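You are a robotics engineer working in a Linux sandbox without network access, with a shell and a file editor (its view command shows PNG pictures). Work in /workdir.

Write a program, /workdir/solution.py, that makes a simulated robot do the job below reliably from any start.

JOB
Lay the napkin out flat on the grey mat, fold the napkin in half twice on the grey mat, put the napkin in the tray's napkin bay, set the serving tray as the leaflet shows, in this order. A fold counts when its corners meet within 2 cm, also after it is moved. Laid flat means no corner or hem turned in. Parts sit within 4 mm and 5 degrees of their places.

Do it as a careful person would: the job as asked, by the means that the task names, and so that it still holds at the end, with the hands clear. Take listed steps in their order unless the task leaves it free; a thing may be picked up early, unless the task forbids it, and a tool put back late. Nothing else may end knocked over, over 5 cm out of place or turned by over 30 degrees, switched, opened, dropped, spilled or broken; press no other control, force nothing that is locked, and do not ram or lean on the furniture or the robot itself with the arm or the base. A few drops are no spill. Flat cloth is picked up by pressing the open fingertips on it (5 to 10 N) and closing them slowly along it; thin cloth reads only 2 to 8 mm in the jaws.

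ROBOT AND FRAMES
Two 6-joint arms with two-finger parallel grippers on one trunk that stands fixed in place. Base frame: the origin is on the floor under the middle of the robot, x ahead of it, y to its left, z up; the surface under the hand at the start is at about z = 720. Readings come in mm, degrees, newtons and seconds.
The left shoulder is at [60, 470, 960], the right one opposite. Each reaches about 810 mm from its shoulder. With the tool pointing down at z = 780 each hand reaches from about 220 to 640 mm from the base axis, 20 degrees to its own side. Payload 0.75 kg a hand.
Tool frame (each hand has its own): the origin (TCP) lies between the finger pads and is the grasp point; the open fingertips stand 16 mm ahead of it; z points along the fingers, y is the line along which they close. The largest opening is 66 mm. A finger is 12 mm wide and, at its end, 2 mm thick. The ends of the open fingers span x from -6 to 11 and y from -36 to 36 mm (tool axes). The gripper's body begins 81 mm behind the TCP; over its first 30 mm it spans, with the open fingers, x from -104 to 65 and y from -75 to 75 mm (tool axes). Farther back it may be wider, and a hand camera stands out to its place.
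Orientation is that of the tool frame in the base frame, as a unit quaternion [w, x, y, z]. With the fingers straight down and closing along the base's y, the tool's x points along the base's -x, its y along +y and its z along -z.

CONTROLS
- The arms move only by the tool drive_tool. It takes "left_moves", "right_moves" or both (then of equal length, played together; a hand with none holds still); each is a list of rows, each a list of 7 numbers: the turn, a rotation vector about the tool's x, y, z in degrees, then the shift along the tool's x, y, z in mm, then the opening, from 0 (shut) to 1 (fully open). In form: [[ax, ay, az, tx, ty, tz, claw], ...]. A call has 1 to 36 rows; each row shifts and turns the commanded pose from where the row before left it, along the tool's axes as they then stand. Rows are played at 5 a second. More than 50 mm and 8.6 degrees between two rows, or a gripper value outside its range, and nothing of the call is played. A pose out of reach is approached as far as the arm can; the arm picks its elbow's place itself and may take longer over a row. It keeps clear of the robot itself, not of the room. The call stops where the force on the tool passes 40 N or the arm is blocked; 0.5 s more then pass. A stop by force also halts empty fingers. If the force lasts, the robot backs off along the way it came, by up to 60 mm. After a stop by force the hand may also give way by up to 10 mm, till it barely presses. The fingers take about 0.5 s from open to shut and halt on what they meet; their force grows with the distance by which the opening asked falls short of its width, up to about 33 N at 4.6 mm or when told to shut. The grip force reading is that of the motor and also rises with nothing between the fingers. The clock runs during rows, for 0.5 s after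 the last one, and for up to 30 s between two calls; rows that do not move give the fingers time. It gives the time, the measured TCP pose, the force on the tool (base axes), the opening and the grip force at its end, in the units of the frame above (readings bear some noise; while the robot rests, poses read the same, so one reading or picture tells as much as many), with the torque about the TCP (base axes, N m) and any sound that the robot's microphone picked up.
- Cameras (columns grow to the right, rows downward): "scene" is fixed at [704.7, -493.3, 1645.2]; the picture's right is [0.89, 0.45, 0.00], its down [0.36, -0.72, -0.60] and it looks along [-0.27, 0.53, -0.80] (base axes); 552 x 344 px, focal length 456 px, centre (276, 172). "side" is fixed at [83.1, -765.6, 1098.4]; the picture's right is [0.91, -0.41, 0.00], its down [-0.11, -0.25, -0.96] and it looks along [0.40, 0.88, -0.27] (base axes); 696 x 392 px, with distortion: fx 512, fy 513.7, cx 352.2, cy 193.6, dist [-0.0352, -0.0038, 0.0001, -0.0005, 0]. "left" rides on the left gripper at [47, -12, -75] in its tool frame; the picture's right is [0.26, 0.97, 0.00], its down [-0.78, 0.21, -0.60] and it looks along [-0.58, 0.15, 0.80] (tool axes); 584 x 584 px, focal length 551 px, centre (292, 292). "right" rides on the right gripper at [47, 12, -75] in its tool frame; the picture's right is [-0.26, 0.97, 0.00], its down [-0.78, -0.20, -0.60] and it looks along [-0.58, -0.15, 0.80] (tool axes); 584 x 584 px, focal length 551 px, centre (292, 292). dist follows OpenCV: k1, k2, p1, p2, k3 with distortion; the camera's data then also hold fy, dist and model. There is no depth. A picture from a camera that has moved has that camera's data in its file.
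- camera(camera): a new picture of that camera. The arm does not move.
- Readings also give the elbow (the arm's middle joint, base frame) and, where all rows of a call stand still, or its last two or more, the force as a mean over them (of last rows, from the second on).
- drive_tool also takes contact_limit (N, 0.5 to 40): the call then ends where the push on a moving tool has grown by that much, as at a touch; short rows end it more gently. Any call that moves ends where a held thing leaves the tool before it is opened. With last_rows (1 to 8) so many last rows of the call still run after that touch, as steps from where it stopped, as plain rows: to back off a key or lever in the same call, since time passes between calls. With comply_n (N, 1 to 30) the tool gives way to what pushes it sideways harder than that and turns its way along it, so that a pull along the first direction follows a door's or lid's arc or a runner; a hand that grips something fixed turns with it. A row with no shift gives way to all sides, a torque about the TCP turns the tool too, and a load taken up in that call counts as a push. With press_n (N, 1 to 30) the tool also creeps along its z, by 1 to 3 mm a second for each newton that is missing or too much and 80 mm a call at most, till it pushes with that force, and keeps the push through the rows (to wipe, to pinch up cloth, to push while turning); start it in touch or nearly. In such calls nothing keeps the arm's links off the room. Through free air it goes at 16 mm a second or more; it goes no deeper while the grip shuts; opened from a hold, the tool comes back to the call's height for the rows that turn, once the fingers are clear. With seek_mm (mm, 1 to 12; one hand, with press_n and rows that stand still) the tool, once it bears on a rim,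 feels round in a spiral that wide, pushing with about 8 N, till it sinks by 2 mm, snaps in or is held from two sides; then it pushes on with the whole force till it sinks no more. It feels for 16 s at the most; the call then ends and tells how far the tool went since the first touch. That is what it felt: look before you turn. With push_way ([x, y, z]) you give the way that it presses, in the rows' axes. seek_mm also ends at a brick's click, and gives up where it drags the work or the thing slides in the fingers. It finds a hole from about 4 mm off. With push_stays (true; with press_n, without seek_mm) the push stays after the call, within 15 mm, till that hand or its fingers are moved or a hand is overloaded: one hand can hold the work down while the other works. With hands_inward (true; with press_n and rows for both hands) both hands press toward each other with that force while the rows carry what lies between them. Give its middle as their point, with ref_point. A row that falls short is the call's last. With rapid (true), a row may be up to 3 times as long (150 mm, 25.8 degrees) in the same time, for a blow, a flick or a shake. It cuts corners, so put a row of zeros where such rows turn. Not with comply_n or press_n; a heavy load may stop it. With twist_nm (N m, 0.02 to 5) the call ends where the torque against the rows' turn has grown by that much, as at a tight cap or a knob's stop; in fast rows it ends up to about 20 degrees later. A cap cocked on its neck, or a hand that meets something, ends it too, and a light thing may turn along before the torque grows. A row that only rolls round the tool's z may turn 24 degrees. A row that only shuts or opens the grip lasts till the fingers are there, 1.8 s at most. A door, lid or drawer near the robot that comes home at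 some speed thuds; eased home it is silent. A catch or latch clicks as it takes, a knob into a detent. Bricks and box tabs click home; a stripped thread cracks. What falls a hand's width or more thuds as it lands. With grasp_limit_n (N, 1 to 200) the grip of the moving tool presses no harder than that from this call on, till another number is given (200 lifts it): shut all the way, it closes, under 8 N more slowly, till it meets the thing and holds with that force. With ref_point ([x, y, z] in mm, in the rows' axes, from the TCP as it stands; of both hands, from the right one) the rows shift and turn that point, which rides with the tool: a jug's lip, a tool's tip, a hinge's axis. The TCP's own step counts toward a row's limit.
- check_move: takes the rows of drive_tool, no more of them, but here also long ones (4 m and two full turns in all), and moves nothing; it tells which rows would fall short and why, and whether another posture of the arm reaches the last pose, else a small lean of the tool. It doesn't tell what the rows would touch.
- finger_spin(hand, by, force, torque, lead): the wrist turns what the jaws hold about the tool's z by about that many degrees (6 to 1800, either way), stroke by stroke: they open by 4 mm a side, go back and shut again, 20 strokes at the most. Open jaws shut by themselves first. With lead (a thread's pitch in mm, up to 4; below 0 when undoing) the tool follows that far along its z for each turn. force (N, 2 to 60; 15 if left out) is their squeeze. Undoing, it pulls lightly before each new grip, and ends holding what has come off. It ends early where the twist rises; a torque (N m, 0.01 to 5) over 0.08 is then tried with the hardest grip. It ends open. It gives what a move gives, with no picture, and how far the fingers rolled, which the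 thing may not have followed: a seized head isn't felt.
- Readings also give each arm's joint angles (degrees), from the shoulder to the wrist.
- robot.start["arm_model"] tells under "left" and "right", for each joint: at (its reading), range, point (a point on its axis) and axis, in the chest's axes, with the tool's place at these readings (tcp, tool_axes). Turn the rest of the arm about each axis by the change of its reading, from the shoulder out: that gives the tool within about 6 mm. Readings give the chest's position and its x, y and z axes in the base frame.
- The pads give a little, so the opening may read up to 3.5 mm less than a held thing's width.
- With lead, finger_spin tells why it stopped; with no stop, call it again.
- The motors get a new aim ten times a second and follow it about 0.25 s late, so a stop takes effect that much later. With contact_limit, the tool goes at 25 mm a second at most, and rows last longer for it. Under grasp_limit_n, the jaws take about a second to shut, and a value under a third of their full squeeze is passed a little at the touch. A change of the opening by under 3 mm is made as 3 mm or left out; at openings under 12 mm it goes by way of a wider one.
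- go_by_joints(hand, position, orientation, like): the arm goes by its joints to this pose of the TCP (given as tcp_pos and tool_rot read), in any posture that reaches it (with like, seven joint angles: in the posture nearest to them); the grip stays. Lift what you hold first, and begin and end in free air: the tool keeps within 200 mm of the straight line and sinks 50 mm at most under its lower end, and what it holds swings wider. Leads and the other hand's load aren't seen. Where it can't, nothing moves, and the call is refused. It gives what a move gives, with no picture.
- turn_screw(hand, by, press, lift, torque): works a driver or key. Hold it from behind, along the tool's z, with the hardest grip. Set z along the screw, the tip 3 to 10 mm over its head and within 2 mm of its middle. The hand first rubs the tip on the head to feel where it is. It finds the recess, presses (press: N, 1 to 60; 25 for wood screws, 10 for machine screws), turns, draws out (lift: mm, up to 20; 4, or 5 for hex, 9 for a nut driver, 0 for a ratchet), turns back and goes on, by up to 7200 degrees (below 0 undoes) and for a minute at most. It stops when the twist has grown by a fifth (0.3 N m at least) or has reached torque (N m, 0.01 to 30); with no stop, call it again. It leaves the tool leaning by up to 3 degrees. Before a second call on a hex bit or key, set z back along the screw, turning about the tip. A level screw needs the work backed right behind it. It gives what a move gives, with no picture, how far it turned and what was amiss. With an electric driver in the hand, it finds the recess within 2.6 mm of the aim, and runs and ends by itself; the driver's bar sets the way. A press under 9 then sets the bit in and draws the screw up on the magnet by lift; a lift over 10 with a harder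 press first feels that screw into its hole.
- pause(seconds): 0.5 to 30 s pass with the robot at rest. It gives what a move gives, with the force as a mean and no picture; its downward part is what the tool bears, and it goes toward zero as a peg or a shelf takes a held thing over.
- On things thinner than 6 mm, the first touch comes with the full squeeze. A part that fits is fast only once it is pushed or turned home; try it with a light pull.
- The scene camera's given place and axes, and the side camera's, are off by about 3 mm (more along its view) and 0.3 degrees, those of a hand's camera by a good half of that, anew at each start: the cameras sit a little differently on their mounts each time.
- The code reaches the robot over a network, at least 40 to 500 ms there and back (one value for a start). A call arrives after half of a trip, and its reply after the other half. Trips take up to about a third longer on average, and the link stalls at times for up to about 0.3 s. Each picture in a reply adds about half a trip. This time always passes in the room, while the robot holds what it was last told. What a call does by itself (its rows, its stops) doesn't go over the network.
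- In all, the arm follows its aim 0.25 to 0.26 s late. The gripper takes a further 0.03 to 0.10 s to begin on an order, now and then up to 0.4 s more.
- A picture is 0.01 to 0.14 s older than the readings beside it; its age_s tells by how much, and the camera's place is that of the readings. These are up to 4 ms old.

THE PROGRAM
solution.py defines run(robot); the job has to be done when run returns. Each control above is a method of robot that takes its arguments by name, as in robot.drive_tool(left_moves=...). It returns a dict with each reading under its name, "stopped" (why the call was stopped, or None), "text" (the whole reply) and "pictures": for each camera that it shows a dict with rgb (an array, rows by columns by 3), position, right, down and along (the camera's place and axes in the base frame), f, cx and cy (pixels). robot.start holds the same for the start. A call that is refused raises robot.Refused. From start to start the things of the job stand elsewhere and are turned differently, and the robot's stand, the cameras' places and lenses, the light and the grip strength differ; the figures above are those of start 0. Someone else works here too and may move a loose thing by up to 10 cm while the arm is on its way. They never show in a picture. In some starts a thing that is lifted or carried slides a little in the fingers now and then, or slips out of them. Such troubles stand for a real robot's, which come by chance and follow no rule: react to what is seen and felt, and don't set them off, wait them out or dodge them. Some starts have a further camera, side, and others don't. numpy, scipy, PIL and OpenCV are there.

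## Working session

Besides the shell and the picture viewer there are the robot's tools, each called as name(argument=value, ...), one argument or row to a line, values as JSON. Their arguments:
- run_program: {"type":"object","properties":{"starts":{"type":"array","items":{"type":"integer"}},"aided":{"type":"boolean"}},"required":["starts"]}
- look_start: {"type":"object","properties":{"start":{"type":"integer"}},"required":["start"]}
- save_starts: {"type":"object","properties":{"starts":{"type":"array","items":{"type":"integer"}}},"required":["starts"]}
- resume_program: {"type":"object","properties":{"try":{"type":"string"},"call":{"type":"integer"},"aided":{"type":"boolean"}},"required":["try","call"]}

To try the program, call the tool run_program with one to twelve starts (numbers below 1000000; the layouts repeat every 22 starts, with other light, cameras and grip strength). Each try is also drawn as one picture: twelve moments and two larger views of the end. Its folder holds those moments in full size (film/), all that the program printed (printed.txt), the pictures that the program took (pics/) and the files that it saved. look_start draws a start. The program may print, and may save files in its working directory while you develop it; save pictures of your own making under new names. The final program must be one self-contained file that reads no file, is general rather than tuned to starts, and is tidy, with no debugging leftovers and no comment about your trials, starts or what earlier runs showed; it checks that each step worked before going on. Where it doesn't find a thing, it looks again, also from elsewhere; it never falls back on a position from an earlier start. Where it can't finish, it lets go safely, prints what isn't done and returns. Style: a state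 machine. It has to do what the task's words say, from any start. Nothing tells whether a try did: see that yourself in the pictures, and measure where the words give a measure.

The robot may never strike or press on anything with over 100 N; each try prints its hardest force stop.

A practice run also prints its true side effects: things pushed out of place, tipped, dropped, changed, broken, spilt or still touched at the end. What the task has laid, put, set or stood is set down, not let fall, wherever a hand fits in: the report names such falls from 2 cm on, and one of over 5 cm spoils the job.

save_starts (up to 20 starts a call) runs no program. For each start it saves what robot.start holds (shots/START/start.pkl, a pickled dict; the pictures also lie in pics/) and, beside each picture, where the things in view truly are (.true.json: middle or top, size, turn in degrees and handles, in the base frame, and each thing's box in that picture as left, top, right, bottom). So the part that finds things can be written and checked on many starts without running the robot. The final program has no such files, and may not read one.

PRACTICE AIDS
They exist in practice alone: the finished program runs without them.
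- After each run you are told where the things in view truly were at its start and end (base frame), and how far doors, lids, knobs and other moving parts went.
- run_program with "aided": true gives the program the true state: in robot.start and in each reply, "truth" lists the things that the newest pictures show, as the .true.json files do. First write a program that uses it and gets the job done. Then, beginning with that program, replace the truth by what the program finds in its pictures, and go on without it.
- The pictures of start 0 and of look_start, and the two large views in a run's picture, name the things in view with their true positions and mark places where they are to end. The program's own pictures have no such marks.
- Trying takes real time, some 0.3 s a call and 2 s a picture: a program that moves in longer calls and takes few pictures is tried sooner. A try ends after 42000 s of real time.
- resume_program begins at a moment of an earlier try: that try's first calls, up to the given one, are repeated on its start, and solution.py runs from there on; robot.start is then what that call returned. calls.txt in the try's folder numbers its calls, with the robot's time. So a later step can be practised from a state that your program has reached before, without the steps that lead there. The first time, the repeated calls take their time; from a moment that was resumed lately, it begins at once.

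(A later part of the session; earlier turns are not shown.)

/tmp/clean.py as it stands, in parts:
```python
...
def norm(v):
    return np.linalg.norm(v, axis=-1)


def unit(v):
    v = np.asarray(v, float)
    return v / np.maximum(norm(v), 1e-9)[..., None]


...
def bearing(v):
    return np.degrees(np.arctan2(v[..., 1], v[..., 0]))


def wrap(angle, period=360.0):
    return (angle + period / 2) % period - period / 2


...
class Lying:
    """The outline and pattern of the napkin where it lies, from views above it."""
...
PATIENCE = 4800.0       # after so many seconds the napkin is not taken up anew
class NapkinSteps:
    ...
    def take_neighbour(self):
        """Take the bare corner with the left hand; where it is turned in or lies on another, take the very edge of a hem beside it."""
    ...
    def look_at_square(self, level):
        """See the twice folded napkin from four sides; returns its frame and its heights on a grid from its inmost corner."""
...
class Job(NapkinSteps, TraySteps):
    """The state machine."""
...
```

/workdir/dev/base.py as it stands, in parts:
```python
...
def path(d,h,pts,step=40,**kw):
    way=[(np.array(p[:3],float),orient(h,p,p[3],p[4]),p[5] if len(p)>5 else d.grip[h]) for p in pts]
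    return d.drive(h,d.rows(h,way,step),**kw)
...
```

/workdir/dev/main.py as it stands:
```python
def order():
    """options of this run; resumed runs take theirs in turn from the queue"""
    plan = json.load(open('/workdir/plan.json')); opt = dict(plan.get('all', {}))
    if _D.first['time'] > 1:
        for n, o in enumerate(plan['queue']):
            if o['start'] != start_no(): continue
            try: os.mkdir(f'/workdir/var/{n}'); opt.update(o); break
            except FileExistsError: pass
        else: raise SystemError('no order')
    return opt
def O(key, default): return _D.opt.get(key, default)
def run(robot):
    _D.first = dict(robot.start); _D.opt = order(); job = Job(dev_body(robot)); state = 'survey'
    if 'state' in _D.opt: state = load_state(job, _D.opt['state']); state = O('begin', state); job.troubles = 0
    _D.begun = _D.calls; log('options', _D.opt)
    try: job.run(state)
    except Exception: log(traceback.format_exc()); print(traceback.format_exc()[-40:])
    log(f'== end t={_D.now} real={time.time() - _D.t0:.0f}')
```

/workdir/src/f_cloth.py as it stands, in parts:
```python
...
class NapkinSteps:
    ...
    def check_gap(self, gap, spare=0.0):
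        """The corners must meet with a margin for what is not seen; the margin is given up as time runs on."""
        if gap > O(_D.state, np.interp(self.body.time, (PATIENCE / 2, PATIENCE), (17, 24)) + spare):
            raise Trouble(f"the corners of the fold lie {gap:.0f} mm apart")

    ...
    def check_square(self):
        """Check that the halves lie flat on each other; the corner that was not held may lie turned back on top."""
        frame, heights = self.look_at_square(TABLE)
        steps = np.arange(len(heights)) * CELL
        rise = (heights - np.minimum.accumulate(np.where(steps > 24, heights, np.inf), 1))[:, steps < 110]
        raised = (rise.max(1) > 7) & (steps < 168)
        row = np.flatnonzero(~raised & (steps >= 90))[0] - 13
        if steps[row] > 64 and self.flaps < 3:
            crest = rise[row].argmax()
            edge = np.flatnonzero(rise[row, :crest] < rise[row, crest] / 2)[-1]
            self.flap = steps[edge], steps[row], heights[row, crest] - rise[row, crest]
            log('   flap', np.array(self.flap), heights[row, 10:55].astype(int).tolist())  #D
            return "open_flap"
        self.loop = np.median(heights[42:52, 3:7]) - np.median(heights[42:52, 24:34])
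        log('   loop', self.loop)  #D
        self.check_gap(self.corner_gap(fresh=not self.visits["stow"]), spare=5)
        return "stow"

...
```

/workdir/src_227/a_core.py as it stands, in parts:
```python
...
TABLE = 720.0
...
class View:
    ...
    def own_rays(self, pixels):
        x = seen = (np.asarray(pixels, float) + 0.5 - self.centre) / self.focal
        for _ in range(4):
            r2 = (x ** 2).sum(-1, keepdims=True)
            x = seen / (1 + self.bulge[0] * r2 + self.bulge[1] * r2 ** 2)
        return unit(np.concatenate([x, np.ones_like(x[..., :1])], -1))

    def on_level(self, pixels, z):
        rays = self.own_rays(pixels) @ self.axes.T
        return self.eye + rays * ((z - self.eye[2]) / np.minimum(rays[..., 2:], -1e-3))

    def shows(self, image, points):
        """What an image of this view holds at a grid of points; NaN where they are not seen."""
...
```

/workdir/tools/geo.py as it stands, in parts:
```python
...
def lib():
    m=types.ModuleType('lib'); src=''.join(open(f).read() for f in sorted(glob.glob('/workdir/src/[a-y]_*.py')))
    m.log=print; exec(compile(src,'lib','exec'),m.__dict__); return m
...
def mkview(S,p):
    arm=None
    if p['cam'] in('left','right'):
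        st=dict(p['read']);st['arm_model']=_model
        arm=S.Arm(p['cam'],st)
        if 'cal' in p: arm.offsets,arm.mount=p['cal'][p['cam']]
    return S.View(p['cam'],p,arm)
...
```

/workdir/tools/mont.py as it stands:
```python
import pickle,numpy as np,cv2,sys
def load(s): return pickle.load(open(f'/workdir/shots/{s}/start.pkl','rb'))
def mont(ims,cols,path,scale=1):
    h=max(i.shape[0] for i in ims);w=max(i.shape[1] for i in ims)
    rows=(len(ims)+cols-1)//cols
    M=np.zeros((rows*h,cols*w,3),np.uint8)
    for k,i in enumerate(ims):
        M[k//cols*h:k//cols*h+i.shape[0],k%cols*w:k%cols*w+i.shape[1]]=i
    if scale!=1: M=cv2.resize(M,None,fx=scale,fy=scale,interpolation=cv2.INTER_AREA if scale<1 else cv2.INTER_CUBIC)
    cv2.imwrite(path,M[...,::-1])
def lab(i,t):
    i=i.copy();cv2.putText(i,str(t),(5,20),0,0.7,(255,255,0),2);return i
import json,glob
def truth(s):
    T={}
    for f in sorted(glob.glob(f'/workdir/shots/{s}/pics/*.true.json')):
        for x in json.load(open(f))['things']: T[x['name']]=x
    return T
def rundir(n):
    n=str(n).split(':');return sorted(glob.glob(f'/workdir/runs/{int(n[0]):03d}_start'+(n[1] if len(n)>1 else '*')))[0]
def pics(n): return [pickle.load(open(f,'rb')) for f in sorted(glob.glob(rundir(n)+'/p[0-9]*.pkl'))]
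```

```bash
cd /workdir; cat src/h_job.py; cat tools/dry.py | head -80; cat tools/geo.py; ls runs | tail -14
```

```text
# ------------------------------------------------------------------ the job

# For each pair of survey pictures and each hand: place, lean and yaw.
SURVEY = [(((300, 330, 1080), -10, -30), ((230, -280, 1050), -5, 10)),
          (((250, 170, 1060), 0, 10), ((330, -330, 1020), -15, 60)),
          (((430, 330, 980), -15, -95), ((260, -170, 940), 5, -20)),
          (((330, 110, 940), 15, -40), ((470, -330, 960), 0, 110)),
          (((300, 420, 1150), -15, -5), ((300, -40, 1030), 5, 20)),
          (((480, 380, 1200), -25, 100), ((380, -60, 930), 25, 70)),
          (((400, 30, 960), 20, 0), ((300, -400, 1000), 0, 30)),
          (((480, 120, 1000), 10, -130), ((380, -330, 900), 15, 40))]

# Where the job goes on after a trouble in each state.
FALLBACK = dict(survey="survey", find_napkin="find_napkin", lift_napkin="find_napkin", hang_up="find_napkin",
                pass_tip="take_hem", take_hem="take_hem", lay_double="take_hem", take_neighbour="take_hem",
                swap_diagonal="take_hem", lay_flat="take_hem",
                spread="lift_napkin", mark_hem="spread", hand_over_hem="spread", pinch_hem="spread", fold_first="spread",
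                settle_strip="lift_napkin", check_strip="lift_napkin", take_end="settle_strip", fold_second="settle_strip",
                check_square="lift_napkin", open_flap="check_square", stow="check_square", check_bay="lift_napkin",
                find_parts="find_parts", choose_way="find_parts", aim_at_seat="find_parts", take_part="find_parts",
                carry_part="put_back", seat_part="put_back", stand_part="put_back", put_back="find_parts",
                right_part="find_parts", check_part="find_parts", press_cap="find_parts", check_tray="find_parts")
# How often these states are tried, and what comes then.
TRIES = dict(hang_up=(8, "lift_napkin"), take_hem=(12, "lift_napkin"), spread=(3, "lift_napkin"), settle_strip=(7, "lift_napkin"),
             check_square=(7, "lift_napkin"), survey=(4, "finish"), find_napkin=(4, "finish"), find_parts=(14, "finish"))
MOST_TROUBLES = 90


class Job(NapkinSteps, TraySteps):
    """The state machine."""

    def __init__(self, body):
        self.body, self.left, self.right = body, body.left, body.right
        self.tray = self.mat = self.napkin_place = None
        self.napkin_yaw, self.red_hems, self.turned_round = 0.0, {}, False
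        self.troubles, self.fallback, self.visits = 0, "survey", Counter()
        self.missed, self.wanted = np.zeros(3), None
        self.stowed, self.parts = False, all_parts()

    @property
    def bay(self):
        return Frame(self.tray.place(-40, 0), self.tray.yaw, (232, 250))

    def survey(self):
        """Look at the table from many sides, calibrate the arms by it and find the tray and the mat."""
        body, views = self.body, []
        for left, right in SURVEY:
            body.go_both([self.left.aim(*left, JAW)], [self.right.aim(*right, JAW)], speed=240)
            views += [body.view(arm) for arm in body.arms]
        miss, rays = calibrate(body.arms, views)
        if miss > 0.6 or min(rays) < 100:
            raise Trouble("the hands' pictures do not fit together")
        self.tray = find_tray(views)
        self.mat = find_mat(views, self.tray)
        self.napkin_place = Lying(views, TABLE + 25).frame.middle
        body.move({arm: [arm.aim((490, 190 * arm.side, 960), 20)] for arm in body.arms})
        for arm in body.arms:
            body.feel_friction(arm)
        return "lift_napkin"

    def free_hands(self, keeper=None):
        """Set down what the hands hold, but for the keeper, and raise them."""
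        body = self.body
        for arm in body.arms:
            if arm is keeper:
                continue
            if arm.holds and not keeper:
                out = at(arm.place - arm.shoulder, 0)
                spot = arm.shoulder + unit(out) * min(norm(out), 710)
                if arm.place[2] > TABLE + 250:
                    spot = arm.within_reach(420, 700 if arm is self.right else 400)
                body.go(arm, (at(spot, min(arm.place[2], TABLE + 60)), None, None), speed=130)
            body.grip(arm, JAW, 2)
            body.go(arm, arm.aim(at(arm.place + [0, 60 * arm.side, 0], max(arm.place[2], TABLE + 200)), 40))

    def recover(self):
        """Make ready for the state that follows a trouble."""
        holder = next((arm for arm in self.body.arms if arm.holds), None)
        if self.fallback == "put_back" and self.part.is_in(self.move[0]):
            return self.fallback
        if self.fallback in ("find_parts", "put_back"):
            for arm in self.body.arms:
                if arm.opening == 0:
                    self.body.grip(arm, min(arm.width + 14, JAW), 2)
            return "find_parts"
        if self.fallback == "take_hem" and holder:
            self.free_hands(holder)
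            if holder.place[2] < TABLE + 500:
                nearer = holder.place + unit(at(holder.shoulder - holder.place, 0)) * 90
                self.body.go(holder, holder.aim(at(nearer, TABLE + 540), 80))
            return self.fallback
        self.free_hands()
        return "lift_napkin" if self.fallback == "take_hem" else self.fallback

    def finish(self):
        """Take the hands clear and tell what is not done."""
        for arm in self.body.arms:
            with suppress(Trouble, self.body.robot.Refused):
                if arm.holds:
                    self.free_hands()
                self.park(arm)
        if not self.stowed:
            print("Not done: the napkin does not lie folded in its bay.")
        for part in self.parts:
            if not part.seated:
                print(f"Not done: the {part.name} is not in its place.")

    def run(self, state="survey"):
        while state != "finish" and self.troubles < MOST_TROUBLES:
            _D.state = state; _D.tag = ''; save_state(self, state); log(f'== {state} t={_D.now} real={time.time() - _D.t0:.0f}')  #D
            if state == O('until', None) and _D.calls > _D.begun: return  #D
            self.visits[state] += 1
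            most, then = TRIES.get(state, (np.inf, None))
            if self.visits[state] > most:
                log('!!', state, 'too often')  #D
                self.troubles, self.fallback, state = self.troubles + 1, then, "recover"
            try:
                state = getattr(self, state)()
            except (Trouble, self.body.robot.Refused, ValueError, IndexError) as trouble:
                # The last two come of a picture in which too little of what is sought shows.
                if not isinstance(trouble, Trouble): log(traceback.format_exc())  #D
                print(f"{self.body.time:.0f} s, {state}: {trouble}")
                log('!!', state, trouble)  #D
                self.troubles, self.fallback, state = self.troubles + 1, FALLBACK.get(state, self.fallback), "recover"
        self.finish()
"""dry.py [starts] : run the states on a kinematic dummy with ideal sight; prints troubles and rows out of reach"""
import sys,os,tempfile,runpy,json;sys.path.insert(0,'/workdir/tools')
from geo import *
d=tempfile.mkdtemp(suffix='_start0'); os.chdir(d)
G={'__name__':'sol'}; exec(compile(open('/workdir/solution.py').read(),'solution.py','exec'),G); S=types.SimpleNamespace(**G)
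UP=S.UP
class Fake:
    class Refused(Exception): pass
    def __init__(s,no):
        s.start=dict(load(no)); s.st={k:v for k,v in s.start.items() if k not in('pictures','text','arm_model')}
        s.arms={n:S.Arm(n,s.start) for n in('left','right')}; s.pose={n:a.read_pose for n,a in s.arms.items()}; s.said=set(); s.near=1e9; s.track=[]
    def say(s,*a):
        if (S._D.state,a[0],a[1]) not in s.said: s.said.add((S._D.state,a[0],a[1])); print('   ',S._D.state,*a)
    def rep(s): return dict(s.st,stopped=None,text='')
    def drive_tool(s,**kw):
        n_=len(kw.get('left_moves',kw.get('right_moves')))
        for k in range(n_):
          for n,a in s.arms.items():
            if n+'_moves' not in kw: continue
            r=kw[n+'_moves'][k]; P,R=s.pose[n]; q=np.array(s.st[n+'_joint angles'])[a.MOVING]
            if max(np.linalg.norm(r[:3])/8.6,np.linalg.norm(r[3:6])/50)>(3 if kw.get('rapid') else 1): s.say('long row',n,r)
            P=P+R@r[3:6]; R=R@S.turn(r[:3]); s.st[n+'_grip_width']=max(r[6]*66,2.2)
            if not a.reaches(P,R,0): s.say('unreachable',n,P,a.solve(P,R))
            q2=a.solve(P,R,q)
            if q2 is not None:
                if abs(q2-q).max()>30: s.say('jump',n,q,q2)
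                q=q2
            s.pose[n]=(P,R); x,y,z,w=Rot.from_matrix(R).as_quat()
            s.st.update({n+'_tcp_pos':P,n+'_tool_rot':[w,x,y,z],n+'_joint angles':np.insert(q,2,0)})
          B={n:s.balls(n) for n in s.arms}; g=(np.linalg.norm(B['left'][:,None,:3]-B['right'][None,:,:3],axis=-1)-B['left'][:,None,3]-B['right'][None,:,3]).min()
          if g<10: s.say('arms near','',round(g),s.pose['left'][0],s.pose['right'][0])
          for n in B:
              low=(B[n][2:,2]-B[n][2:,3]).min()
              if low<742: s.say('body low',n,round(low),s.pose[n][0])
          s.track.append((S._D.state,B))
        s.st['time']+=0.5+0.2*n_
        return s.rep()
    def balls(s,n):
        a=s.arms[n]; P,R=s.pose[n]; q=np.array(s.st[n+'_joint angles'])[a.MOVING]; pl=a.chain(q)[3]
        H=np.array([[0,0,8,8],[0,0,-40,26],[-30,0,-96,44],[0,0,-96,38],[0,0,-150,35],[0,0,-200,35],[0,60,-96,20],[0,-60,-96,20],[55,-12*a.side,-85,28]],float)
        return np.array([[*(P+R@h[:3]),h[3]] for h in H]+[[*(pl[2]+(pl[3]-pl[2])*t),35] for t in np.linspace(0,1,7)])
    def pause(s,seconds): s.st['time']+=seconds; return s.rep()
    def camera(s,camera): return dict(pictures={camera:s.start['pictures']['left']},text='')
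rng=np.random.default_rng(int(os.environ.get('SEED',0)))
def lying(frame):
    def mosaic(views,images,points):
        u=frame.own(points); m=frame.margin(points)>0
        return np.where(m,0.03+0.1*((np.sin(u[...,0]/S.CHECK*2*np.pi)>0)*1.0+(np.sin(u[...,1]/S.CHECK*2*np.pi)>0)),0).astype(np.float32)
    G['mosaic']=mosaic
class Hang:
    def __init__(s,views,grip):
        s.tip=grip+[*rng.uniform(-55,55,2),-(Hang.L.pop(0) if Hang.L else 490)]; s.sure=True; s.h=S.heading(rng.uniform(0,180))
    def section(s,h): return s.tip+UP*h,s.h*h
G['Hanging']=Hang; G['gaps']=lambda:[0]; G['save_state']=lambda *a:None; G['pickle']=types.SimpleNamespace(dump=lambda *a:None,load=pickle.load)
J=S.Job; look=J.look_down
def look_down(self,spot,*a,**k):
    st=S._D.state; N=S.NAPKIN; F=S.Frame; j=rng.uniform(-10,10,3)*[1,1,0]; y=rng.uniform(-4,4)
    if st=='lift_napkin': f=F(self.napkin_place,0,(160,160))
    elif st=='take_neighbour':
        c=S.at(self.right.tips,720)+S.heading(rng.uniform(105,125))*rng.uniform(180,310); w=S.bearing(self.right.tips-c); f=F(c+S.heading(w+45)*140,w,(198,198))
    elif st=='spread':
        self.n=getattr(self,'n',0)+1; f=F(self.napkin_place+j,(-17 if self.n==1 else -7)+y,(N,N))
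    elif st=='pinch_hem': f=F(S.at(self.right.tips,720)+self.crease*(N/2-20),S.bearing(self.crease)-90,(N,N))
    elif st=='settle_strip':
        self.m=getattr(self,'m',0)+1; f=F(self.napkin_place+j,self.napkin_yaw+y*(self.m>1),(N/2,N))
    elif st=='turn_strip': f=F(self.napkin_place+j,self.napkin_yaw+y,(N/2,N))
    elif st=='fold_second': f=F(S.at(self.right.tips,720)+self.crease*40,S.bearing(self.crease),(N/2,N))
    else: f=F(self.napkin_place+j,self.napkin_yaw+y,(N/2,N/2))
    lying(f); return look(self,spot,*a,**k)
J.look_down=look_down
close=J.look_at_square
def look_closely(self,level):
    lying(S.Frame(self.napkin_place,self.napkin_yaw,(186,186))); H=np.full((93,93),2.)
    if S._D.state=='check_square' and not self.flaps: H[:76,30:50]=15
    G['relief']=lambda *a:H; return close(self,level)
J.look_at_square=look_closely; G['arch_mouth']=lambda v,spot,way:spot; G['red_stripe']=lambda *a:7.4
G['Layers']=lambda v,n,side,reds:types.SimpleNamespace(fit=1.0,bare=np.zeros(2),corner=n.frame.place(*n.frame.size/2*[1,side])); G['find_tray']=lambda v:job.tray
if __name__=='__main__':
  for no in eval(sys.argv[1]):
    Hang.L=[300,300] if no%2 else []; T=truth(no); r=Fake(no); S._D.opt={'troubles':0,**(json.loads(sys.argv[2]) if len(sys.argv)>2 else {})}; job=J(S.dev_body(r)); S._D.begun=0; print('start',no)
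import sys;sys.path.insert(0,'/workdir/tools')
import os;os.path.exists("/workdir/view/m.png") and os.remove("/workdir/view/m.png")
from mont import *
from scipy.spatial.transform import Rotation as Rot
from scipy.optimize import least_squares
np.set_printoptions(suppress=True,precision=2,linewidth=200)
def camR(p):
    R=np.array([p['right'],p['down'],p['along']]).T
    u,_,vt=np.linalg.svd(R); return u@vt
def proj(p,X,R=None,C=None):
    R=camR(p) if R is None else R; C=p['position'] if C is None else C
    c=(np.atleast_2d(X)-C)@R
    x=c[:,:2]/c[:,2:]
    if 'dist' in p:
        k=p['dist'];r2=(x**2).sum(1,keepdims=True);x=x*(1+k[0]*r2+k[1]*r2**2)
    return x*[p['f'],p.get('fy',p['f'])]+[p['cx'],p['cy']]
def circ(c,r,n=40):
    a=np.linspace(0,2*np.pi,n);return np.c_[c[0]+r*np.cos(a),c[1]+r*np.sin(a),np.full(n,c[2])]
def trayT(t):
    a=np.radians(t['yaw']+90);R=np.array([[np.cos(a),-np.sin(a),0],[np.sin(a),np.cos(a),0],[0,0,1]])
    return lambda X:np.atleast_2d(X)@R.T+[t['centre'][0],t['centre'][1],0]
def draw(im,p,X,col=(0,255,255),R=None,C=None,s=1):
    R_=camR(p) if R is None else R; C_=p['position'] if C is None else C
    if (((X-C_)@R_)[:,2]<10).any(): return
    u=proj(p,X,R,C)
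    cv2.polylines(im,[np.round((u*s-0.5)*16).astype(np.int32)],False,col,1,cv2.LINE_AA,4)
def overlay(p,T,R=None,C=None):
    im=p['rgb'].copy();f=trayT(T['serving tray'])
    rect=np.array([[-165,-135,740],[165,-135,740],[165,135,740],[-165,135,740],[-165,-135,740.]])
    for i in range(4): draw(im,p,f(np.linspace(rect[i],rect[i+1],2)),R=R,C=C)
    for k,r,z in [('salt pot',22,766),('oregano pot',22,766),('pepper pot',22,766),('oil cruet',11,815),('blue lid',22,728),('green lid',22,728),('black lid',22,728),('yellow stopper',11.5,744)]:
        draw(im,p,circ([*T[k]['centre'][:2],z],r),R=R,C=C)
    return im
def ortho(p,x0,x1,y0,y1,z,res=1.0,f=None,R=None,C=None):
    xs=np.arange(x1,x0,-res);ys=np.arange(y1,y0,-res)
    X=np.stack([*np.meshgrid(xs,ys,indexing='ij'),np.full((len(xs),len(ys)),float(z))],-1).reshape(-1,3)
    if f: X=f(X)
    u=(proj(p,X,R,C)-0.5).reshape(len(xs),len(ys),2).astype(np.float32)
    return cv2.remap(p['rgb'],u[...,0],u[...,1],cv2.INTER_CUBIC)
def grid(im,x1,y1,res,step=50):
    im=im.copy()
    for x in np.arange(np.floor(x1/step)*step,x1-im.shape[0]*res,-step):
        r=int((x1-x)/res);cv2.line(im,(0,r),(12,r),(0,255,255),1);cv2.putText(im,str(int(x)),(14,r+4),0,0.4,(0,255,255),1)
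    for y in np.arange(np.floor(y1/step)*step,y1-im.shape[1]*res,-step):
        r=int((y1-y)/res);cv2.line(im,(r,0),(r,12),(0,255,255),1);cv2.putText(im,str(int(y)),(r-10,24),0,0.4,(0,255,255),1)
    return im
import types
def lib():
    m=types.ModuleType('lib'); src=''.join(open(f).read() for f in sorted(glob.glob('/workdir/src/[a-y]_*.py')))
    m.log=print; exec(compile(src,'lib','exec'),m.__dict__); return m
_model=load(0)['arm_model']
def mkview(S,p):
    arm=None
    if p['cam'] in('left','right'):
        st=dict(p['read']);st['arm_model']=_model
        arm=S.Arm(p['cam'],st)
        if 'cal' in p: arm.offsets,arm.mount=p['cal'][p['cam']]
    return S.View(p['cam'],p,arm)
def tr(p,name):
    for t in p['truth'] or []:
        if t['name']==name: return t
def marked(S,p):
    v=mkview(S,p);im=p['rgb'].copy();n=tr(p,'napkin')
    if n:
        for k,u in enumerate(v.project(np.array(n['own_corners']))):
            if abs(u).max()<3000:
                cv2.circle(im,tuple(int(x) for x in u),6,(0,255,255),1);cv2.putText(im,str(k),(int(u[0])+7,int(u[1])),0,0.5,(0,255,255),1)
    return im
def vortho(v,x0,x1,y0,y1,z=721,res=1.0):
    xs=np.arange(x1,x0,-res);ys=np.arange(y1,y0,-res)
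    X=np.stack([*np.meshgrid(xs,ys,indexing='ij'),np.full((len(xs),len(ys)),float(z))],-1)
    u=v.project(X).astype(np.float32)
    return cv2.remap(v.rgb,u[...,0],u[...,1],cv2.INTER_CUBIC)
def topview(S,p,box=(250,750,0,600),res=1.0):
    im=grid(vortho(mkview(S,p),*box,721,res),box[1],box[3],res);n=tr(p,'napkin')
    if n:
        for k,c in enumerate(n['own_corners']):
            u=(int((box[3]-c[1])/res),int((box[1]-c[0])/res));cv2.circle(im,u,4,(0,255,255),1);cv2.putText(im,str(k),(u[0]+5,u[1]),0,0.5,(0,255,255),1)
    return im
import re
def survey(S,s,run=101):
    P=pics(f'{run}:{s}'); txt=open(rundir(f'{run}:{s}')+'/printed.txt').read(); L=[l for l in txt.splitlines() if l.startswith('[')]
    cal={n:[np.array(json.loads(x)) for x in re.findall(r'\[.*?\]',l)] for n,l in zip(('left','right'),L)}
    T={}
    for p in P:
        p['cal']=cal
        for t in p['truth']: T[t['name']]=t
    return [mkview(S,p) for p in P if p['cam']!='scene'],T
227_start372
227_start461
228_start355
228_start361
228_start364
228_start366
228_start377
228_start398
228_start408
228_start420
228_start430
228_start483
228_start487
228_start491
```

```bash
cd /workdir; rm -rf src_228; cp -r src src_228; python3 - <<'E'
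import sys;sys.path.insert(0,'/workdir/tools'); from ed import *
sub(F,'spare=5)','spare=2)')
sub(F,'(PATIENCE / 2, PATIENCE), (17, 24)','(0.6 * PATIENCE, PATIENCE), (17, 21)')
sub(F,'''        frame, heights = self.look_at_square(TABLE)
''','''        _, heights = self.look_at_square(TABLE)
''')
sub(A,'''    def on_level(self, pixels, z):
        rays = self.own_rays(pixels) @ self.axes.T
        return self.eye + rays * ((z - self.eye[2]) / np.minimum(rays[..., 2:], -1e-3))

''','')
E
sed -n 335,378p src/a_core.py; sed -n 396,660p src/a_core.py; grep -n "def best_move" -A32 src/*.py
```

```text
        return (p, R, JAW) if self.reaches(p, R) else None


# ---------------------------------------------------------------- pictures

FINGER_SHAPES = ([[0, 118], [135, 105], [132, 195], [0, 435]],
                 [[445, 245], [472, 192], [584, 255], [584, 584], [505, 584]])


class View:
    """A picture with its camera; a hand camera's place follows the arm's calibration."""

    def __init__(self, name, picture, arm=None):
        self.name, self.arm, self.rgb = name, arm, np.asarray(picture["rgb"])
        self.focal = np.array([picture["f"], picture.get("fy", picture["f"])])
        self.centre = np.array([picture["cx"], picture["cy"]])
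        self.bulge = np.array(picture.get("dist", [0.0, 0.0]))[:2]
        u, _, v = np.linalg.svd(np.array([picture["right"], picture["down"], picture["along"]]).T)
        self.given = (np.array(picture["position"], float), u @ v)
        self.joints = arm.joints if arm else None
        self.width = arm.width if arm else None
        self.locate()

    def located(self, offsets, mount):
        p, R = self.given
        shift, change = self.arm.error(self.joints, offsets)
        return shift + change @ (p + R @ mount[3:]), change @ R @ turn(mount[:3])

    def locate(self):
        self.eye, self.axes = self.located(self.arm.offsets, self.arm.mount) if self.arm else self.given

    def project(self, points):
        """Pixel indices of points; those behind the camera land far outside."""
        c = (np.asarray(points, float) - self.eye) @ self.axes
        x = np.where(c[..., 2:] > 1, c[..., :2] / np.maximum(c[..., 2:], 1), 50.0)
        r2 = np.minimum((x ** 2).sum(-1, keepdims=True), 1.5)
        return x * (1 + self.bulge[0] * r2 + self.bulge[1] * r2 ** 2) * self.focal + self.centre - 0.5

    def own_rays(self, pixels):
        x = seen = (np.asarray(pixels, float) + 0.5 - self.centre) / self.focal
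        for _ in range(4):
            r2 = (x ** 2).sum(-1, keepdims=True)
            x = seen / (1 + self.bulge[0] * r2 + self.bulge[1] * r2 ** 2)
        return unit(np.concatenate([x, np.ones_like(x[..., :1])], -1))

# ------------------------------------------------------------------ motion

class Body:
    """Both arms and the cameras, moved in true poses."""

    ROW_MM, ROW_DEGREES, ROWS = 46.0, 7.9, 36

    def __init__(self, robot):
        self.robot = robot
        self.left, self.right = Arm("left", robot.start), Arm("right", robot.start)
        self.arms, self.time = (self.left, self.right), robot.start["time"]

    def other(self, arm):
        return self.right if arm is self.left else self.left

    def take(self, reply):
        for arm in self.arms:
            arm.read(reply)
        self.time = reply["time"]
        return reply

    def view(self, camera):
        arm = camera if isinstance(camera, Arm) else None
        name = arm.name if arm else camera
        return View(name, self.robot.camera(camera=name)["pictures"][name], arm)

    def wait(self, seconds):
        self.take(self.robot.pause(seconds=seconds))

    def drive(self, aims, **options):
        """Play rows through the aims, {arm: [(place, axes, opening), ...]} as the motors read them.

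        Returns why they were cut short, or None.
        """
        count = len(next(iter(aims.values())))
        for first in range(0, count, self.ROWS):
            moves = {arm.name + "_moves": [arm.row(*pose) for pose in poses[first:first + self.ROWS]] for arm, poses in aims.items()}
            reply = self.take(self.robot.drive_tool(**moves, **options))
            stopped = reply["stopped"] or next((key for key in reply if "out of reach" in key), None)
            if stopped:
                for arm in aims:
                    arm.command, arm.slack = arm.read_pose, np.zeros(6)
                return stopped
        return None

    def follow(self, curves, speed=200.0, **options):
        """Move along curves, {arm: t -> (joint angles, opening)} with t from 0 to 1, at up to speed mm/s."""
        gaps = {}
        for arm, curve in curves.items():
            p, R = arm.chain(curve(0)[0] - arm.offsets)[:2]
            gaps[arm] = arm.command[0] - p, turn_vector(arm.command[1] @ R.T)

        def aims_at(arm, times):
            for t in times:
                q, opening = curves[arm](t)
                p, R = arm.chain(q - arm.offsets)[:2]
                left = max(0.0, 1 - 4 * t)
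                yield p + gaps[arm][0] * left, turn(gaps[arm][1] * left) @ R, opening

        fine = np.linspace(0, 1, 61)
        effort = np.zeros(len(fine) - 1)
        for arm, curve in curves.items():
            poses = list(aims_at(arm, fine))
            effort = np.maximum(effort, np.abs(np.diff([curve(t)[0] for t in fine], axis=0)).max(1) / 14)
            effort = np.maximum(effort, [max(norm(b[0] - a[0]) / min(speed / 5, self.ROW_MM),
                                             norm(turn_vector(a[1].T @ b[1])) / self.ROW_DEGREES)
                                         for a, b in zip(poses, poses[1:])])
        done = np.concatenate([[0], np.cumsum(effort + 1e-6)])
        ramp = 2 if done[-1] > 2 else 0
        for count in range(int(np.ceil(done[-1])) + ramp, 400):
            steps = np.minimum(np.minimum(np.arange(count) + 1, count - np.arange(count)), ramp + 1)
            times = np.interp(np.cumsum(steps) / steps.sum() * done[-1], done, fine)
            aims = {arm: list(aims_at(arm, times)) for arm in curves}
            if all(norm(b[0] - a[0]) < 49.5 and norm(turn_vector(a[1].T @ b[1])) < 8.5
                   for arm, poses in aims.items() for a, b in zip([arm.command] + poses, poses)):
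                return self.drive(aims, **options)
        raise Trouble("no smooth way was found for the arm")

    def route(self, arm, *stops):
        """A curve from here through stops (place, axes, opening); None keeps a value."""
        joints, openings = [arm.joints + arm.offsets], [arm.opening]
        for p, R, opening in stops:
            if R is None:
                R = arm.nearest_attitude(p, *arm.stance(*arm.chain(joints[-1])[:2]))
            joints += list(arm.line(joints[-1], p, R)[1:])
            openings.append(openings[-1] if opening is None else opening)
        table = np.column_stack([joints, np.interp(np.linspace(0, 1, len(joints)), np.linspace(0, 1, len(openings)), openings)])

        def curve(t):
            row = np.array([np.interp(t, np.linspace(0, 1, len(table)), column) for column in table.T])
            return row[:6], row[6]
        return curve

    def move(self, stops, **options):
        """Take arms through their stops, {arm: [stop, ...]}; a way that falls short is taken up again."""
        for _ in range(3):
            stopped = self.follow({arm: self.route(arm, *way) for arm, way in stops.items()}, **options)
            if not stopped:
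                return
            for arm in stops:
                if f"({arm.name} hand): the held thing left" in stopped:
                    self.grip(arm, max(arm.width, 24))
            if "out of reach" not in stopped:
                raise Trouble(stopped)
            stops = {arm: way[-1:] for arm, way in stops.items()}
        raise Trouble("an arm did not get where it was sent")

    def go(self, arm, *stops, **options):
        self.move({arm: stops}, **options)

    def go_both(self, left_stops, right_stops, **options):
        self.move({self.left: left_stops, self.right: right_stops}, **options)

    def grip(self, arm, opening, rows=1, **options):
        return self.drive({arm: [(*arm.command, w) for w in np.linspace(arm.opening, opening, rows + 1)[1:]]},
                          **options)

    def play_joints(self, arm, aims):
        """Send the motors through (joint angles, opening), in as many rows as that takes."""
        poses = [(*arm.command, arm.opening)]
        for q, opening in aims:
            (last_p, last_R, last_opening), (p, R) = poses[-1], arm.chain(q - arm.offsets)[:2]
            twist = turn_vector(R @ last_R.T)
            for share in np.linspace(0, 1, 2 + int(max(norm(p - last_p) / self.ROW_MM, norm(twist) / self.ROW_DEGREES)))[1:]:
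                poses.append((last_p + (p - last_p) * share, turn(twist * share) @ last_R, last_opening + (opening - last_opening) * share))
        return self.drive({arm: poses[1:]})

    def feel_friction(self, arm):
        """Come to the present posture from either side, to learn how far friction holds the shoulder and the elbow back."""
        q, lags = arm.posture(*arm.command) + arm.offsets, []
        for way in (1, -1):
            self.play_joints(arm, [(q - way * step, arm.opening) for step in (2, 4, 4, 3, 2, 1.2, 0.5, 0)])
            arm.gauge()
            lags.append(arm.lag)
        log('   friction', arm.name, np.round((lags[0] - lags[1]) / 2 / arm.play(q), 2).tolist(), np.round((lags[0] + lags[1]) / 2, 2).tolist())  #D
        arm.friction[1:3] *= np.clip((lags[0] - lags[1]) / 2 / arm.play(q), 0.3, 2)[1:3]

    def trace(self, arm, poses, newtons=0.0, openings=None):
        """Take a free hand exactly through poses (place, axes): each joint is sent ahead by its play, the way it turns."""
        arm.gauge()
        last, pulled, aims = arm.solve(*arm.pose, arm.joints), arm.slack, []
        play = arm.play(last)
        sag = arm.lag - play * pulled
        for (p, R), opening in zip(poses, openings or [arm.opening] * len(poses)):
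            q = arm.posture(p, R)
            moved = np.abs(q - last) > 0.12
            pulled, last = np.where(moved, np.sign(q - last), pulled), np.where(moved, q, last)
            arm.lag = sag + play * pulled
            aims.append((q + arm.yielding(q, newtons) + arm.lag, opening))
        return self.play_joints(arm, aims)

    def settle(self, arm, p, R=None, within=1.5, tries=3):
        """Work off what the soft joints lag behind a pose."""
        for _ in range(tries):
            here, axes = arm.pose
            twist = np.zeros(3) if R is None else turn_vector(R @ axes.T)
            if norm(p - here) < within and norm(twist) < within / 2:
                break
            step = (p - here) * min(1.0, 20 / max(norm(p - here), 1e-6))
            if self.drive({arm: [(arm.command[0] + step, turn(np.clip(twist, -3, 3)) @ arm.command[1], arm.opening)]}):
                break

    def bear(self, arm, poses, newtons):
        """Press the fingertips down through poses (place of the tips, axes, opening)."""
        postures = [(arm.posture(tips - R[:, 2] * TIP, R), opening) for tips, R, opening in poses]
        return self.play_joints(arm, [(q + arm.yielding(q, newtons) + arm.lag, opening) for q, opening in postures])

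    def touch(self, arm, spot, R, opening, within=2.0, straddle=0.0):
        """Set the fingertips down on a spot, coming at least that far apart; returns the spot at the height at which they met it."""
        over, miss, wide = spot - R[:, 2] * TIP, np.zeros(3), max(opening, straddle)
        self.go(arm, (over + 50 * UP, R, wide), (over + 20 * UP, R, wide), speed=160)
        for tries_left in (2, 1, 0):
            for height in (14, 7):
                self.settle(arm, over + height * UP - miss, R, within=1.0, tries=1)
            if arm.tips[2] > spot[2] + 11:
                self.settle(arm, over + 7 * UP - miss, R, within=1.0, tries=1)
            if wide > opening:
                self.grip(arm, opening, 2)
            arm.gauge()
            self.bear(arm, [(spot - miss + UP * z, R, opening) for z in (3, 0, 0)], 2)
            for _ in range(4):
                height = arm.tips[2]
                self.bear(arm, [(at(spot - miss, height), R, opening)], 4)
                if height - arm.tips[2] < 1.2:
                    break
            off = at(arm.tips - spot, 0)
            if not tries_left or abs(off @ R[:, 1]) < within and norm(off) < 2.5 * within:
                return at(spot - miss, arm.tips[2])
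            miss = miss + 0.6 * off
            self.go(arm, (over + 30 * UP, R, opening), (over + 28 * UP, R, wide))

    def hover(self, arm, p, R, opening=None):
        """Bring the free hand exactly to a pose from above, so that its joints are ready to go on downward."""
        self.go(arm, (p + 26 * UP, R, opening), speed=110)
        for rises in ((18, 12), (5, 0)):
            ceiling = max(arm.place[2] - 2, p[2] - 3)
            self.trace(arm, [(at(p, min(p[2] + rise, ceiling)), R) for rise in rises])
            log('      hover', round(ceiling + 2 - p[2]), arm.place - p)  #D

    def lower(self, arm, poses):
        """Lower what the hand holds exactly along poses (place, axes), pressing lightly on what it meets."""
        first, R = poses[0]
        self.hover(arm, first + 9 * UP, R)
        log('      over', arm.place - first - 9 * UP)  #D
        self.trace(arm, [(first + rise * UP, R) for rise in (5, 2.5)] + poses, 1.5)
        log('      down', arm.place - poses[-1][0], arm.force)  #D

    def push(self, arm, pushes, enough=np.inf):
        """Push straight down with growing force, or until the hand has sunk far enough, and ease off."""
        tips, R, most = arm.tips, arm.pose[1], max(arm.strength(*arm.pose), 8)
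        for newtons in pushes:
            self.bear(arm, [(at(tips, arm.tips[2] - 1), R, arm.opening)] * 2, min(newtons, most))
            log('      push', min(newtons, most), arm.tips - tips, arm.force)  #D
            if newtons >= most or norm(arm.force) > 28 or newtons > 12 and tips[2] - arm.tips[2] > enough:
                break
        self.bear(arm, [(at(tips, arm.tips[2]), R, arm.opening)], 0)

    def pinch(self, arm, spot, R, opening, newtons=5.0, within=2.0):
        """Gather flat cloth between the fingertips."""
        spot = self.touch(arm, spot, R, opening, within, straddle=34)
        widths = [opening, *np.linspace(opening, 0, 2 + int(opening / 5))]
        for _ in range(3):
            if not self.bear(arm, [(spot, R, width) for width in widths], newtons):
                break
            widths = np.linspace(arm.width, 0, 2 + int(arm.width / 5))
        log('   pinch', spot, 'tips', arm.tips - spot, 'w', arm.width, 'F', arm.force)  #D
        self.check_grip(arm)

    def check_grip(self, arm, least=0.3, back=(0, 0, 0)):
        if arm.width < least:
            self.let_go(arm, back)
            raise Trouble("the fingers did not get hold of the cloth")

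    def nip(self, arm, spot, R, opening):
        """Close the fingertips on a spot without pressing down, so that they take only what stands higher."""
        p = spot - R[:, 2] * TIP
        self.go(arm, (p + 75 * UP, R, opening), speed=180)
        self.hover(arm, p + 16 * UP, R)
        self.trace(arm, [(p + rise * UP, R) for rise in (10, 5, 2, 0)])
        pic(self, arm, 'nip'); log('   toe', arm.place - p)  #D
        self.grip(arm, 0, 5)
        log('   nip w', arm.width)  #D
        self.check_grip(arm)

    def arch(self, arm, spot, R):
        """Push cloth up into an arch between the fingertips and leave it standing; returns the height of its foot."""
        spot = self.touch(arm, spot, R, JAW, within=3)
        self.bear(arm, [(spot, R, width) for width in [JAW, *np.arange(JAW, 29, -3)]], 12)
        self.bear(arm, [(spot + UP * rise, R, arm.opening) for rise in (6, 12, 12)], 0)
        return spot[2]

    def scoop(self, arm, edge, way, depth, slant, back=0.0):
        """Slip the lower of the slanted fingers that way under a raised edge, and close on it, drawing back meanwhile."""
        R, gape = facing(bearing(way) - 90, 0, slant), 54
        p = edge + R[:, 1] * gape / 2 - R[:, 2] * TIP
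        self.go(arm, (p - way * 10 + 70 * UP, R, gape), speed=180)
        self.hover(arm, p - way * 10 + 14 * UP, R)
        self.trace(arm, [(p - way * 8 + rise * UP, R) for rise in (8, 3, 1)])
        self.trace(arm, [(p + way * run, R) for run in np.linspace(-6, depth, 5)])
        for _ in range(3):
            if (arm.place - p) @ way > depth - 6:
                break
            log('   stalled', arm.place - p)  #D
            self.trace(arm, [(at(p + way * depth, min(arm.place[2] + 0.5, p[2] + 2)), R)])
src/g_parts.py:184:    def best_move(self, part, goal, stretch=np.inf):
src/g_parts.py-185-        """The arm and the way for it to carry the part to a goal, or None; the farther arm may stretch only that far."""
src/g_parts.py-186-        options = []
src/g_parts.py-187-        for arm in self.body.arms:
src/g_parts.py-188-            first = self.stances(arm, part, part.foot)
src/g_parts.py-189-            if first and (arm is self.nearest_arm(goal) or norm((goal - arm.shoulder)[:2]) < stretch):
src/g_parts.py-190-                last = self.stances(arm, part, goal, 28 if goal[2] > TRAY_TOP else 8)
src/g_parts.py-191-                if arm is self.nearest_arm(part.foot) or norm((part.foot - arm.shoulder)[:2]) < stretch:
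src/g_parts.py-192-                    options += [(first[lean][0] + last[lean][0] + 0.4 * abs(lean - 15), arm, lean, (first[lean][1], last[lean][1]))
src/g_parts.py-193-                                for lean in first if lean in last]
src/g_parts.py-194-        for cost, arm, lean, rolls in sorted(options, key=lambda option: option[0]):
src/g_parts.py-195-            way = self.carrying(arm, part, goal, lean, rolls)
src/g_parts.py-196-            if way:
src/g_parts.py-197-                _D.move = ('   move', part.name, arm.name, 'lean', lean, 'rolls', rolls, 'cost', round(cost), 'rise', round(way[1][0][2] - TABLE), 'to', goal, 'strength', arm.strength(part.held_at(goal, way[-1][1]), way[-1][1]))  #D
src/g_parts.py-198-                return arm, way
src/g_parts.py-199-        return None
src/g_parts.py-200-
src/g_parts.py-201-    def free_spots(self, part):
src/g_parts.py-202-        """Where on the table the part may be put for a while."""
src/g_parts.py-203-        patch = np.concatenate([Shape.circle(radius, 15) for radius in (12, 42)])
src/g_parts.py-204-        spots = [np.array([x, self.tray.middle[1] + y, TABLE])
src/g_parts.py-205-                 for x in np.arange(max(250, self.mat.middle[0] - 292), 520, 30) for y in range(-330, 331, 15)]
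src/g_parts.py-206-        return [spot for spot in spots if self.room(spot + patch, part) > 14 and norm(spot - part.foot) > 25]
src/g_parts.py-207-
src/g_parts.py-208-    def plan_move(self, part, stretch):
src/g_parts.py-209-        """Plan the part's move: into its place, or first to a free spot from where a hand can take it there."""
src/g_parts.py-210-        foot, home = part.foot, self.home(part)
src/g_parts.py-211-        self.part, self.goal, self.move = part, home, norm((foot - home)[:2]) > 40 and self.best_move(part, home, stretch)
src/g_parts.py-212-        if self.move:
src/g_parts.py-213-            return "aim_at_seat"
src/g_parts.py-214-        setter, spots = self.nearest_arm(home), self.free_spots(part)
src/g_parts.py-215-        spots.sort(key=lambda spot: max(norm(spot - setter.shoulder), 560) + max(norm(spot - self.right.shoulder), 600) + 0.15 * norm(spot - foot))
src/g_parts.py-216-        for spot in spots[:50]:
```

```bash
cd /workdir; cat tools/nb2.py; cat tools/nbp.py; grep -n "def take_neighbour" -A32 src_227/f_cloth.py; grep -n "def corner" -A28 src/d_cloth_sight.py | head -80
```

```text
import re,sys,glob,json
import numpy as np
R=[]
for d in sorted(glob.glob('/workdir/runs/*_start*')):
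    run=int(d.split('/')[-1].split('_')[0]); st=int(d.split('start')[-1])
    if run<int(sys.argv[1]): continue
    try: L=open(d+'/log.txt').read().split('\n')
    except: continue
    k=0; folded=0
    for i,l in enumerate(L):
        if '== fold_first' in l: folded=1
        if 'hung NAP' in l:
            H=np.array(json.loads(re.search(r'\[\[.*\]\]',l).group()),float)
            sec=[x for x in L[max(0,i-12):i] if 'section' in x]
            T=L[i+1:i+40]
            s=[x for x in T if 'seen NAP' in x]; c=[x for x in T[:8] if ' corner [' in x]
            if not s or not c: continue
            S=np.array(json.loads(re.search(r'\[\[.*\]\]',s[0]).group()),float)
            cut=int(re.search(r'cut (\d+)',c[0]).group(1))
            bad='ok'
            for x in T:
                if '!! take_neighbour' in x: bad='bare' if 'bare' in x else 'two' if 'two' in x else 'x'; break
                if '== lay_flat' in x or '== take_hem' in x: break
            hi=np.argsort(-H[:,2])[:2]; a,cc=(hi if H[hi[0],1]>H[hi[1],1] else hi[::-1])
            lo=[j for j in range(4) if j not in hi]
            al=H[a]-H[cc]; al[2]=0; al/=np.linalg.norm(al); fw=np.array([al[1],-al[0],0])
            lo.sort(key=lambda j:(H[j]-H[cc])@fw)   # trailing first
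            h=[[(H[j]-H[cc])@fw,(H[j]-H[cc])@al,H[j,2]-720] for j in lo]
            al2=S[a]-S[cc]; al2[2]=0; al2/=np.linalg.norm(al2); fw2=np.array([al2[1],-al2[0],0])
            s2=[[(S[j]-S[cc])@fw2,(S[j]-S[cc])@al2] for j in lo]
            R.append(dict(run=run,st=st,k=k,folded=folded,a=a,c=cc,tr=lo[0],h=np.round(h).astype(int),s=np.round(s2).astype(int),cut=cut,bad=bad,ry=H[cc,1]))
            k+=1
import pickle;pickle.dump(R,open('/tmp/nb.pkl','wb'))
if __name__=='__main__':
  for r in R:
    if len(sys.argv)>2 and not eval(sys.argv[2]): continue
    print(r['run'],r['st'],r['k'],'F'*r['folded'],f"A{r['a']}T{r['tr']}",*r['h'].ravel(),'|',*r['s'].ravel(),'|',r['cut'],r['bad'])
from geo import *
ims=[]
for a in sys.argv[1].split():
    P=[p for p in pics(a) if p['state']=='take_neighbour' and p['tag'].startswith('down')]
    for p in P[int(sys.argv[2]):int(sys.argv[3])]:
        ims.append(lab(cv2.resize(p['rgb'][::-1,::-1].copy(),(400,400)),f"{a} c{p['calls']}"))
mont(ims,4,'/workdir/view/m.png')
202:    def take_neighbour(self):
203-        """Pinch the bare corner with the left hand."""
204-        body, left, right = self.body, self.left, self.right
205-        napkin = self.look_down(right.tips + heading(self.bare_side - 63) * 240, 400, beyond=np.inf)
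206-        corner, hems, cut = napkin.corner(self.bare_side)
207-        held, free = sorted(hems, key=lambda hem: -hem @ unit(right.tips - corner))
208-        log('   corner', corner, 'cut', round(cut), 'apart', round(norm(corner - right.tips)), 'held', round(bearing(held)), round(bearing(right.tips - corner)))  #D
209-        spot = corner + free * 33 + held * 14
210-        if (cut > 26.5 or not 0.55 < norm(corner - right.tips) / NAPKIN < 1.1 or self.tray.margin(spot) > -32
211-                or held @ unit(at(right.tips - corner, 0)) < 0.9):
212-            raise Trouble("no neighbouring corner lies bare")
213-        try:
214-            body.pinch(left, spot, left.standing(spot, bearing(held)), 40, within=4)
215-        except Trouble:
216-            spot = spot + free * 8 + held * 6
217-            body.pinch(left, spot, left.standing(spot, bearing(held)), 50, within=4)
218-        if left.width > 2.95:
219-            body.let_go(left)
220-            raise Trouble("two corners were pinched together")
221-        body.go(left, left.aim(left.place + 80 * UP + 20 * held, 0, bearing(held)), speed=120)
222-        if cut < 13 and self.visits["take_neighbour"] < 4 and napkin.has_like_hems(corner, hems):
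223-            # The cloth folds truer when such a corner is the right hand's, so the napkin is hung from this one.
224-            log('   like hems')  #D
225-            body.grip(right, JAW, 2)
226-            body.go_both([left.aim(at(spot, TABLE + 480), 60)], [self.rest(right)])
227-            return "take_hem"
228-        return "lay_flat"
229-
230-    def lay_flat(self):
231-        """Hold the napkin up by two neighbouring corners and draw it down toward the robot."""
232-        body, left, right = self.body, self.left, self.right
233-        far, near = right.within_reach(min(645, self.mat.middle[0] + 150), 768), right.within_reach(312, 686)
234-        back = unit(at(far - near, 0))
189:    def corner(self, outward):
190-        """The corner that points about that way: its place, the ways of its hems and how much is cut off it."""
191-        point = self.outline[np.argmax(self.outline @ heading(outward))]
192-        near = self.points[norm(self.points - point) < 50]
193-        yaw = self.threads(near.mean(0), bearing(near.mean(0) - point) - 45 + np.arange(-30.0, 31.0))
194-        hems = heading([yaw, yaw + 90])
195-        place = at((np.min(near @ hems.T, 0) - CELL / 2) @ hems, self.level)
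196-        return place, hems, norm(self.outline - place).min()
197-
198-    def has_like_hems(self, corner, hems):
199-        """Whether both hems of a corner run along stripes of the same colour."""
200-        first, second = self.stripes(corner + hems.sum(0) * 46, bearing(-hems), 44)
201-        return abs(np.angle(first / second)) < 1.1
202-
203:    def corners(self):
204-        """What corner() tells, for all four in the order of the frame's."""
205-        return [np.array(values) for values in zip(*[self.corner(self.frame.yaw + angle) for angle in (-135, -45, 45, 135)])]
206-
207-    def hem(self, outward):
208-        """A point for each millimetre of the hem that faces that way, from its right end on."""
209-        first, last = (self.corner(outward + angle)[0] for angle in (-55, 55))
210-        along = unit(last - first)
211-        out = np.cross(along, UP)
212-        runs, rises = (self.outline - first) @ along, (self.outline - first) @ out
213-        steps = np.arange(30, norm(last - first) - 25, 15)
214-        knots = np.array([first, *(first + along * step + out * rises[np.abs(runs - step) < 4].max() for step in steps), last])
215-        done = np.concatenate([[0], np.cumsum(norm(np.diff(knots, axis=0)))])
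216-        return np.stack([np.interp(np.arange(done[-1]), done, column) for column in knots.T], -1)
217-
218-    def align(self, yaw):
219-        """Take the side that is nearest to that yaw for the frame's x axis."""
220-        quarters = round((yaw - self.frame.yaw) / 90)
221-        self.frame = Frame(self.frame.middle, self.frame.yaw + 90 * quarters, np.roll(self.frame.size, quarters))
222-        return self.frame
223-
224-
225-class Layers:
226-    """The folded napkin's corner that lies ahead in its frame and to that side, seen from close above.
227-
228-    The top layer's corner is found by its checks; reds tells which of its two hems run along red stripes.
229-    """
230-
231-    def __init__(self, view, napkin, side, reds):
```

```bash
cd /workdir; python3 - <<'E'
import sys;sys.path.insert(0,'/workdir/tools'); from ed import *
sub(G,'for cost, arm, lean, rolls in sorted(options, key=lambda option: option[0]):','for _, arm, lean, rolls in sorted(options, key=lambda option: option[0]):')
sub(G,"'cost', round(cost), ","")
E
grep -n "grasp_limit\|contact_limit\|rapid\|press_n" src/*.py dev/main.py | cut -c1-170
cd tools; cat > tn.py <<'E'
from geo import *
from collections import Counter
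S=lib(); S._D=types.SimpleNamespace(); S.log=lambda *a:None
class Arm:
    width=2
    def standing(s,spot,yaw): return yaw
    def standing_yaw(s,spot,yaw): return yaw
for a in sys.argv[1].split():
    P=[p for p in pics(a) if p['state']=='take_neighbour' and p['tag'].startswith('down')]
    for p in P[:3]:
        v=mkview(S,p); st=dict(p['read']); st['arm_model']=load(0)['arm_model']; r=S.Arm('right',st); r.offsets,r.mount=p['cal']['right']
        j=S.Job.__new__(S.Job); j.left=Arm(); j.right=r; j.bare_side=57+118; j.visits=Counter(take_neighbour=1)
        nap=S.Lying([v],S.CLOTH); j.look_down=lambda *a,**k:nap
        corner,hems,cut=nap.corner(j.bare_side); held,free=sorted(hems,key=lambda h:-h@S.unit(r.tips-corner))
        out=[]
        for good in (0,1,2):
            calls=[]
            def f(spot,yaw,within):
                calls.append((round((spot-corner)@free),round((spot-corner)@held),round(spot[2]),round(S.wrap(yaw-S.bearing(held))),within)); return len(calls)>good
            j.lifts_one_layer=f; out.append(j.take_neighbour()[:4])
        print(a,round(cut),round(S.norm(r.tips-corner)),calls,out)
E
python3 tn.py "228:355 228:361 228:364 228:366 228:377 228:398 228:408 228:420 228:430"
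```

```text
228:355 6 302 [(34, 16, 721, 0, 4), (34, 7, 721, 0, 1.6), (6, 34, 721, 90, 1.6)] ['lay_', 'lay_', 'swap']
228:355 23 271 [(49, 4, 721, 0, 1.6), (7, 58, 721, 90, 1.6), (49, 4, 721, 0, 1.6)] ['swap', 'swap', 'swap']
228:361 5 297 [(32, 16, 721, 0, 4), (32, 7, 721, 0, 1.6), (7, 35, 721, 90, 1.6)] ['lay_', 'lay_', 'swap']
228:364 4 288 [(34, 16, 721, 0, 4), (34, 7, 721, 0, 1.6), (6, 33, 721, 90, 1.6)] ['lay_', 'lay_', 'swap']
228:366 5 263 [(35, 15, 721, 0, 4), (35, 6, 721, 0, 1.6), (7, 33, 721, 90, 1.6)] ['lay_', 'lay_', 'swap']
228:366 27 287 [(68, -14, 721, 0, 1.6), (6, 65, 721, 90, 1.6), (68, -14, 721, 0, 1.6)] ['swap', 'swap', 'swap']
228:366 19 292 [(53, 10, 721, 0, 1.6), (7, 50, 721, 90, 1.6), (53, 10, 721, 0, 1.6)] ['swap', 'swap', 'swap']
228:377 5 289 [(33, 16, 721, 0, 4), (33, 7, 721, 0, 1.6), (6, 33, 721, 90, 1.6)] ['lay_', 'lay_', 'swap']
228:377 5 287 [(33, 16, 721, 0, 4), (33, 7, 721, 0, 1.6), (6, 34, 721, 90, 1.6)] ['lay_', 'lay_', 'swap']
228:398 4 300 [(32, 15, 721, 0, 4), (32, 6, 721, 0, 1.6), (6, 30, 721, 90, 1.6)] ['lay_', 'lay_', 'swap']
228:408 4 299 [(32, 16, 721, 0, 4), (32, 7, 721, 0, 1.6), (5, 33, 721, 90, 1.6)] ['lay_', 'lay_', 'swap']
228:408 5 253 [(31, 16, 721, 0, 4), (31, 7, 721, 0, 1.6), (5, 33, 721, 90, 1.6)] ['lay_', 'lay_', 'swap']
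228:420 4 296 [(31, 15, 721, 0, 4), (31, 6, 721, 0, 1.6), (6, 32, 721, 90, 1.6)] ['lay_', 'lay_', 'swap']
228:420 25 269 [(62, 3, 721, 0, 1.6), (7, 61, 721, 90, 1.6), (62, 3, 721, 0, 1.6)] ['swap', 'swap', 'swap']
228:430 4 276 [(34, 16, 721, 0, 4), (34, 7, 721, 0, 1.6), (7, 33, 721, 90, 1.6)] ['lay_', 'lay_', 'swap']
```

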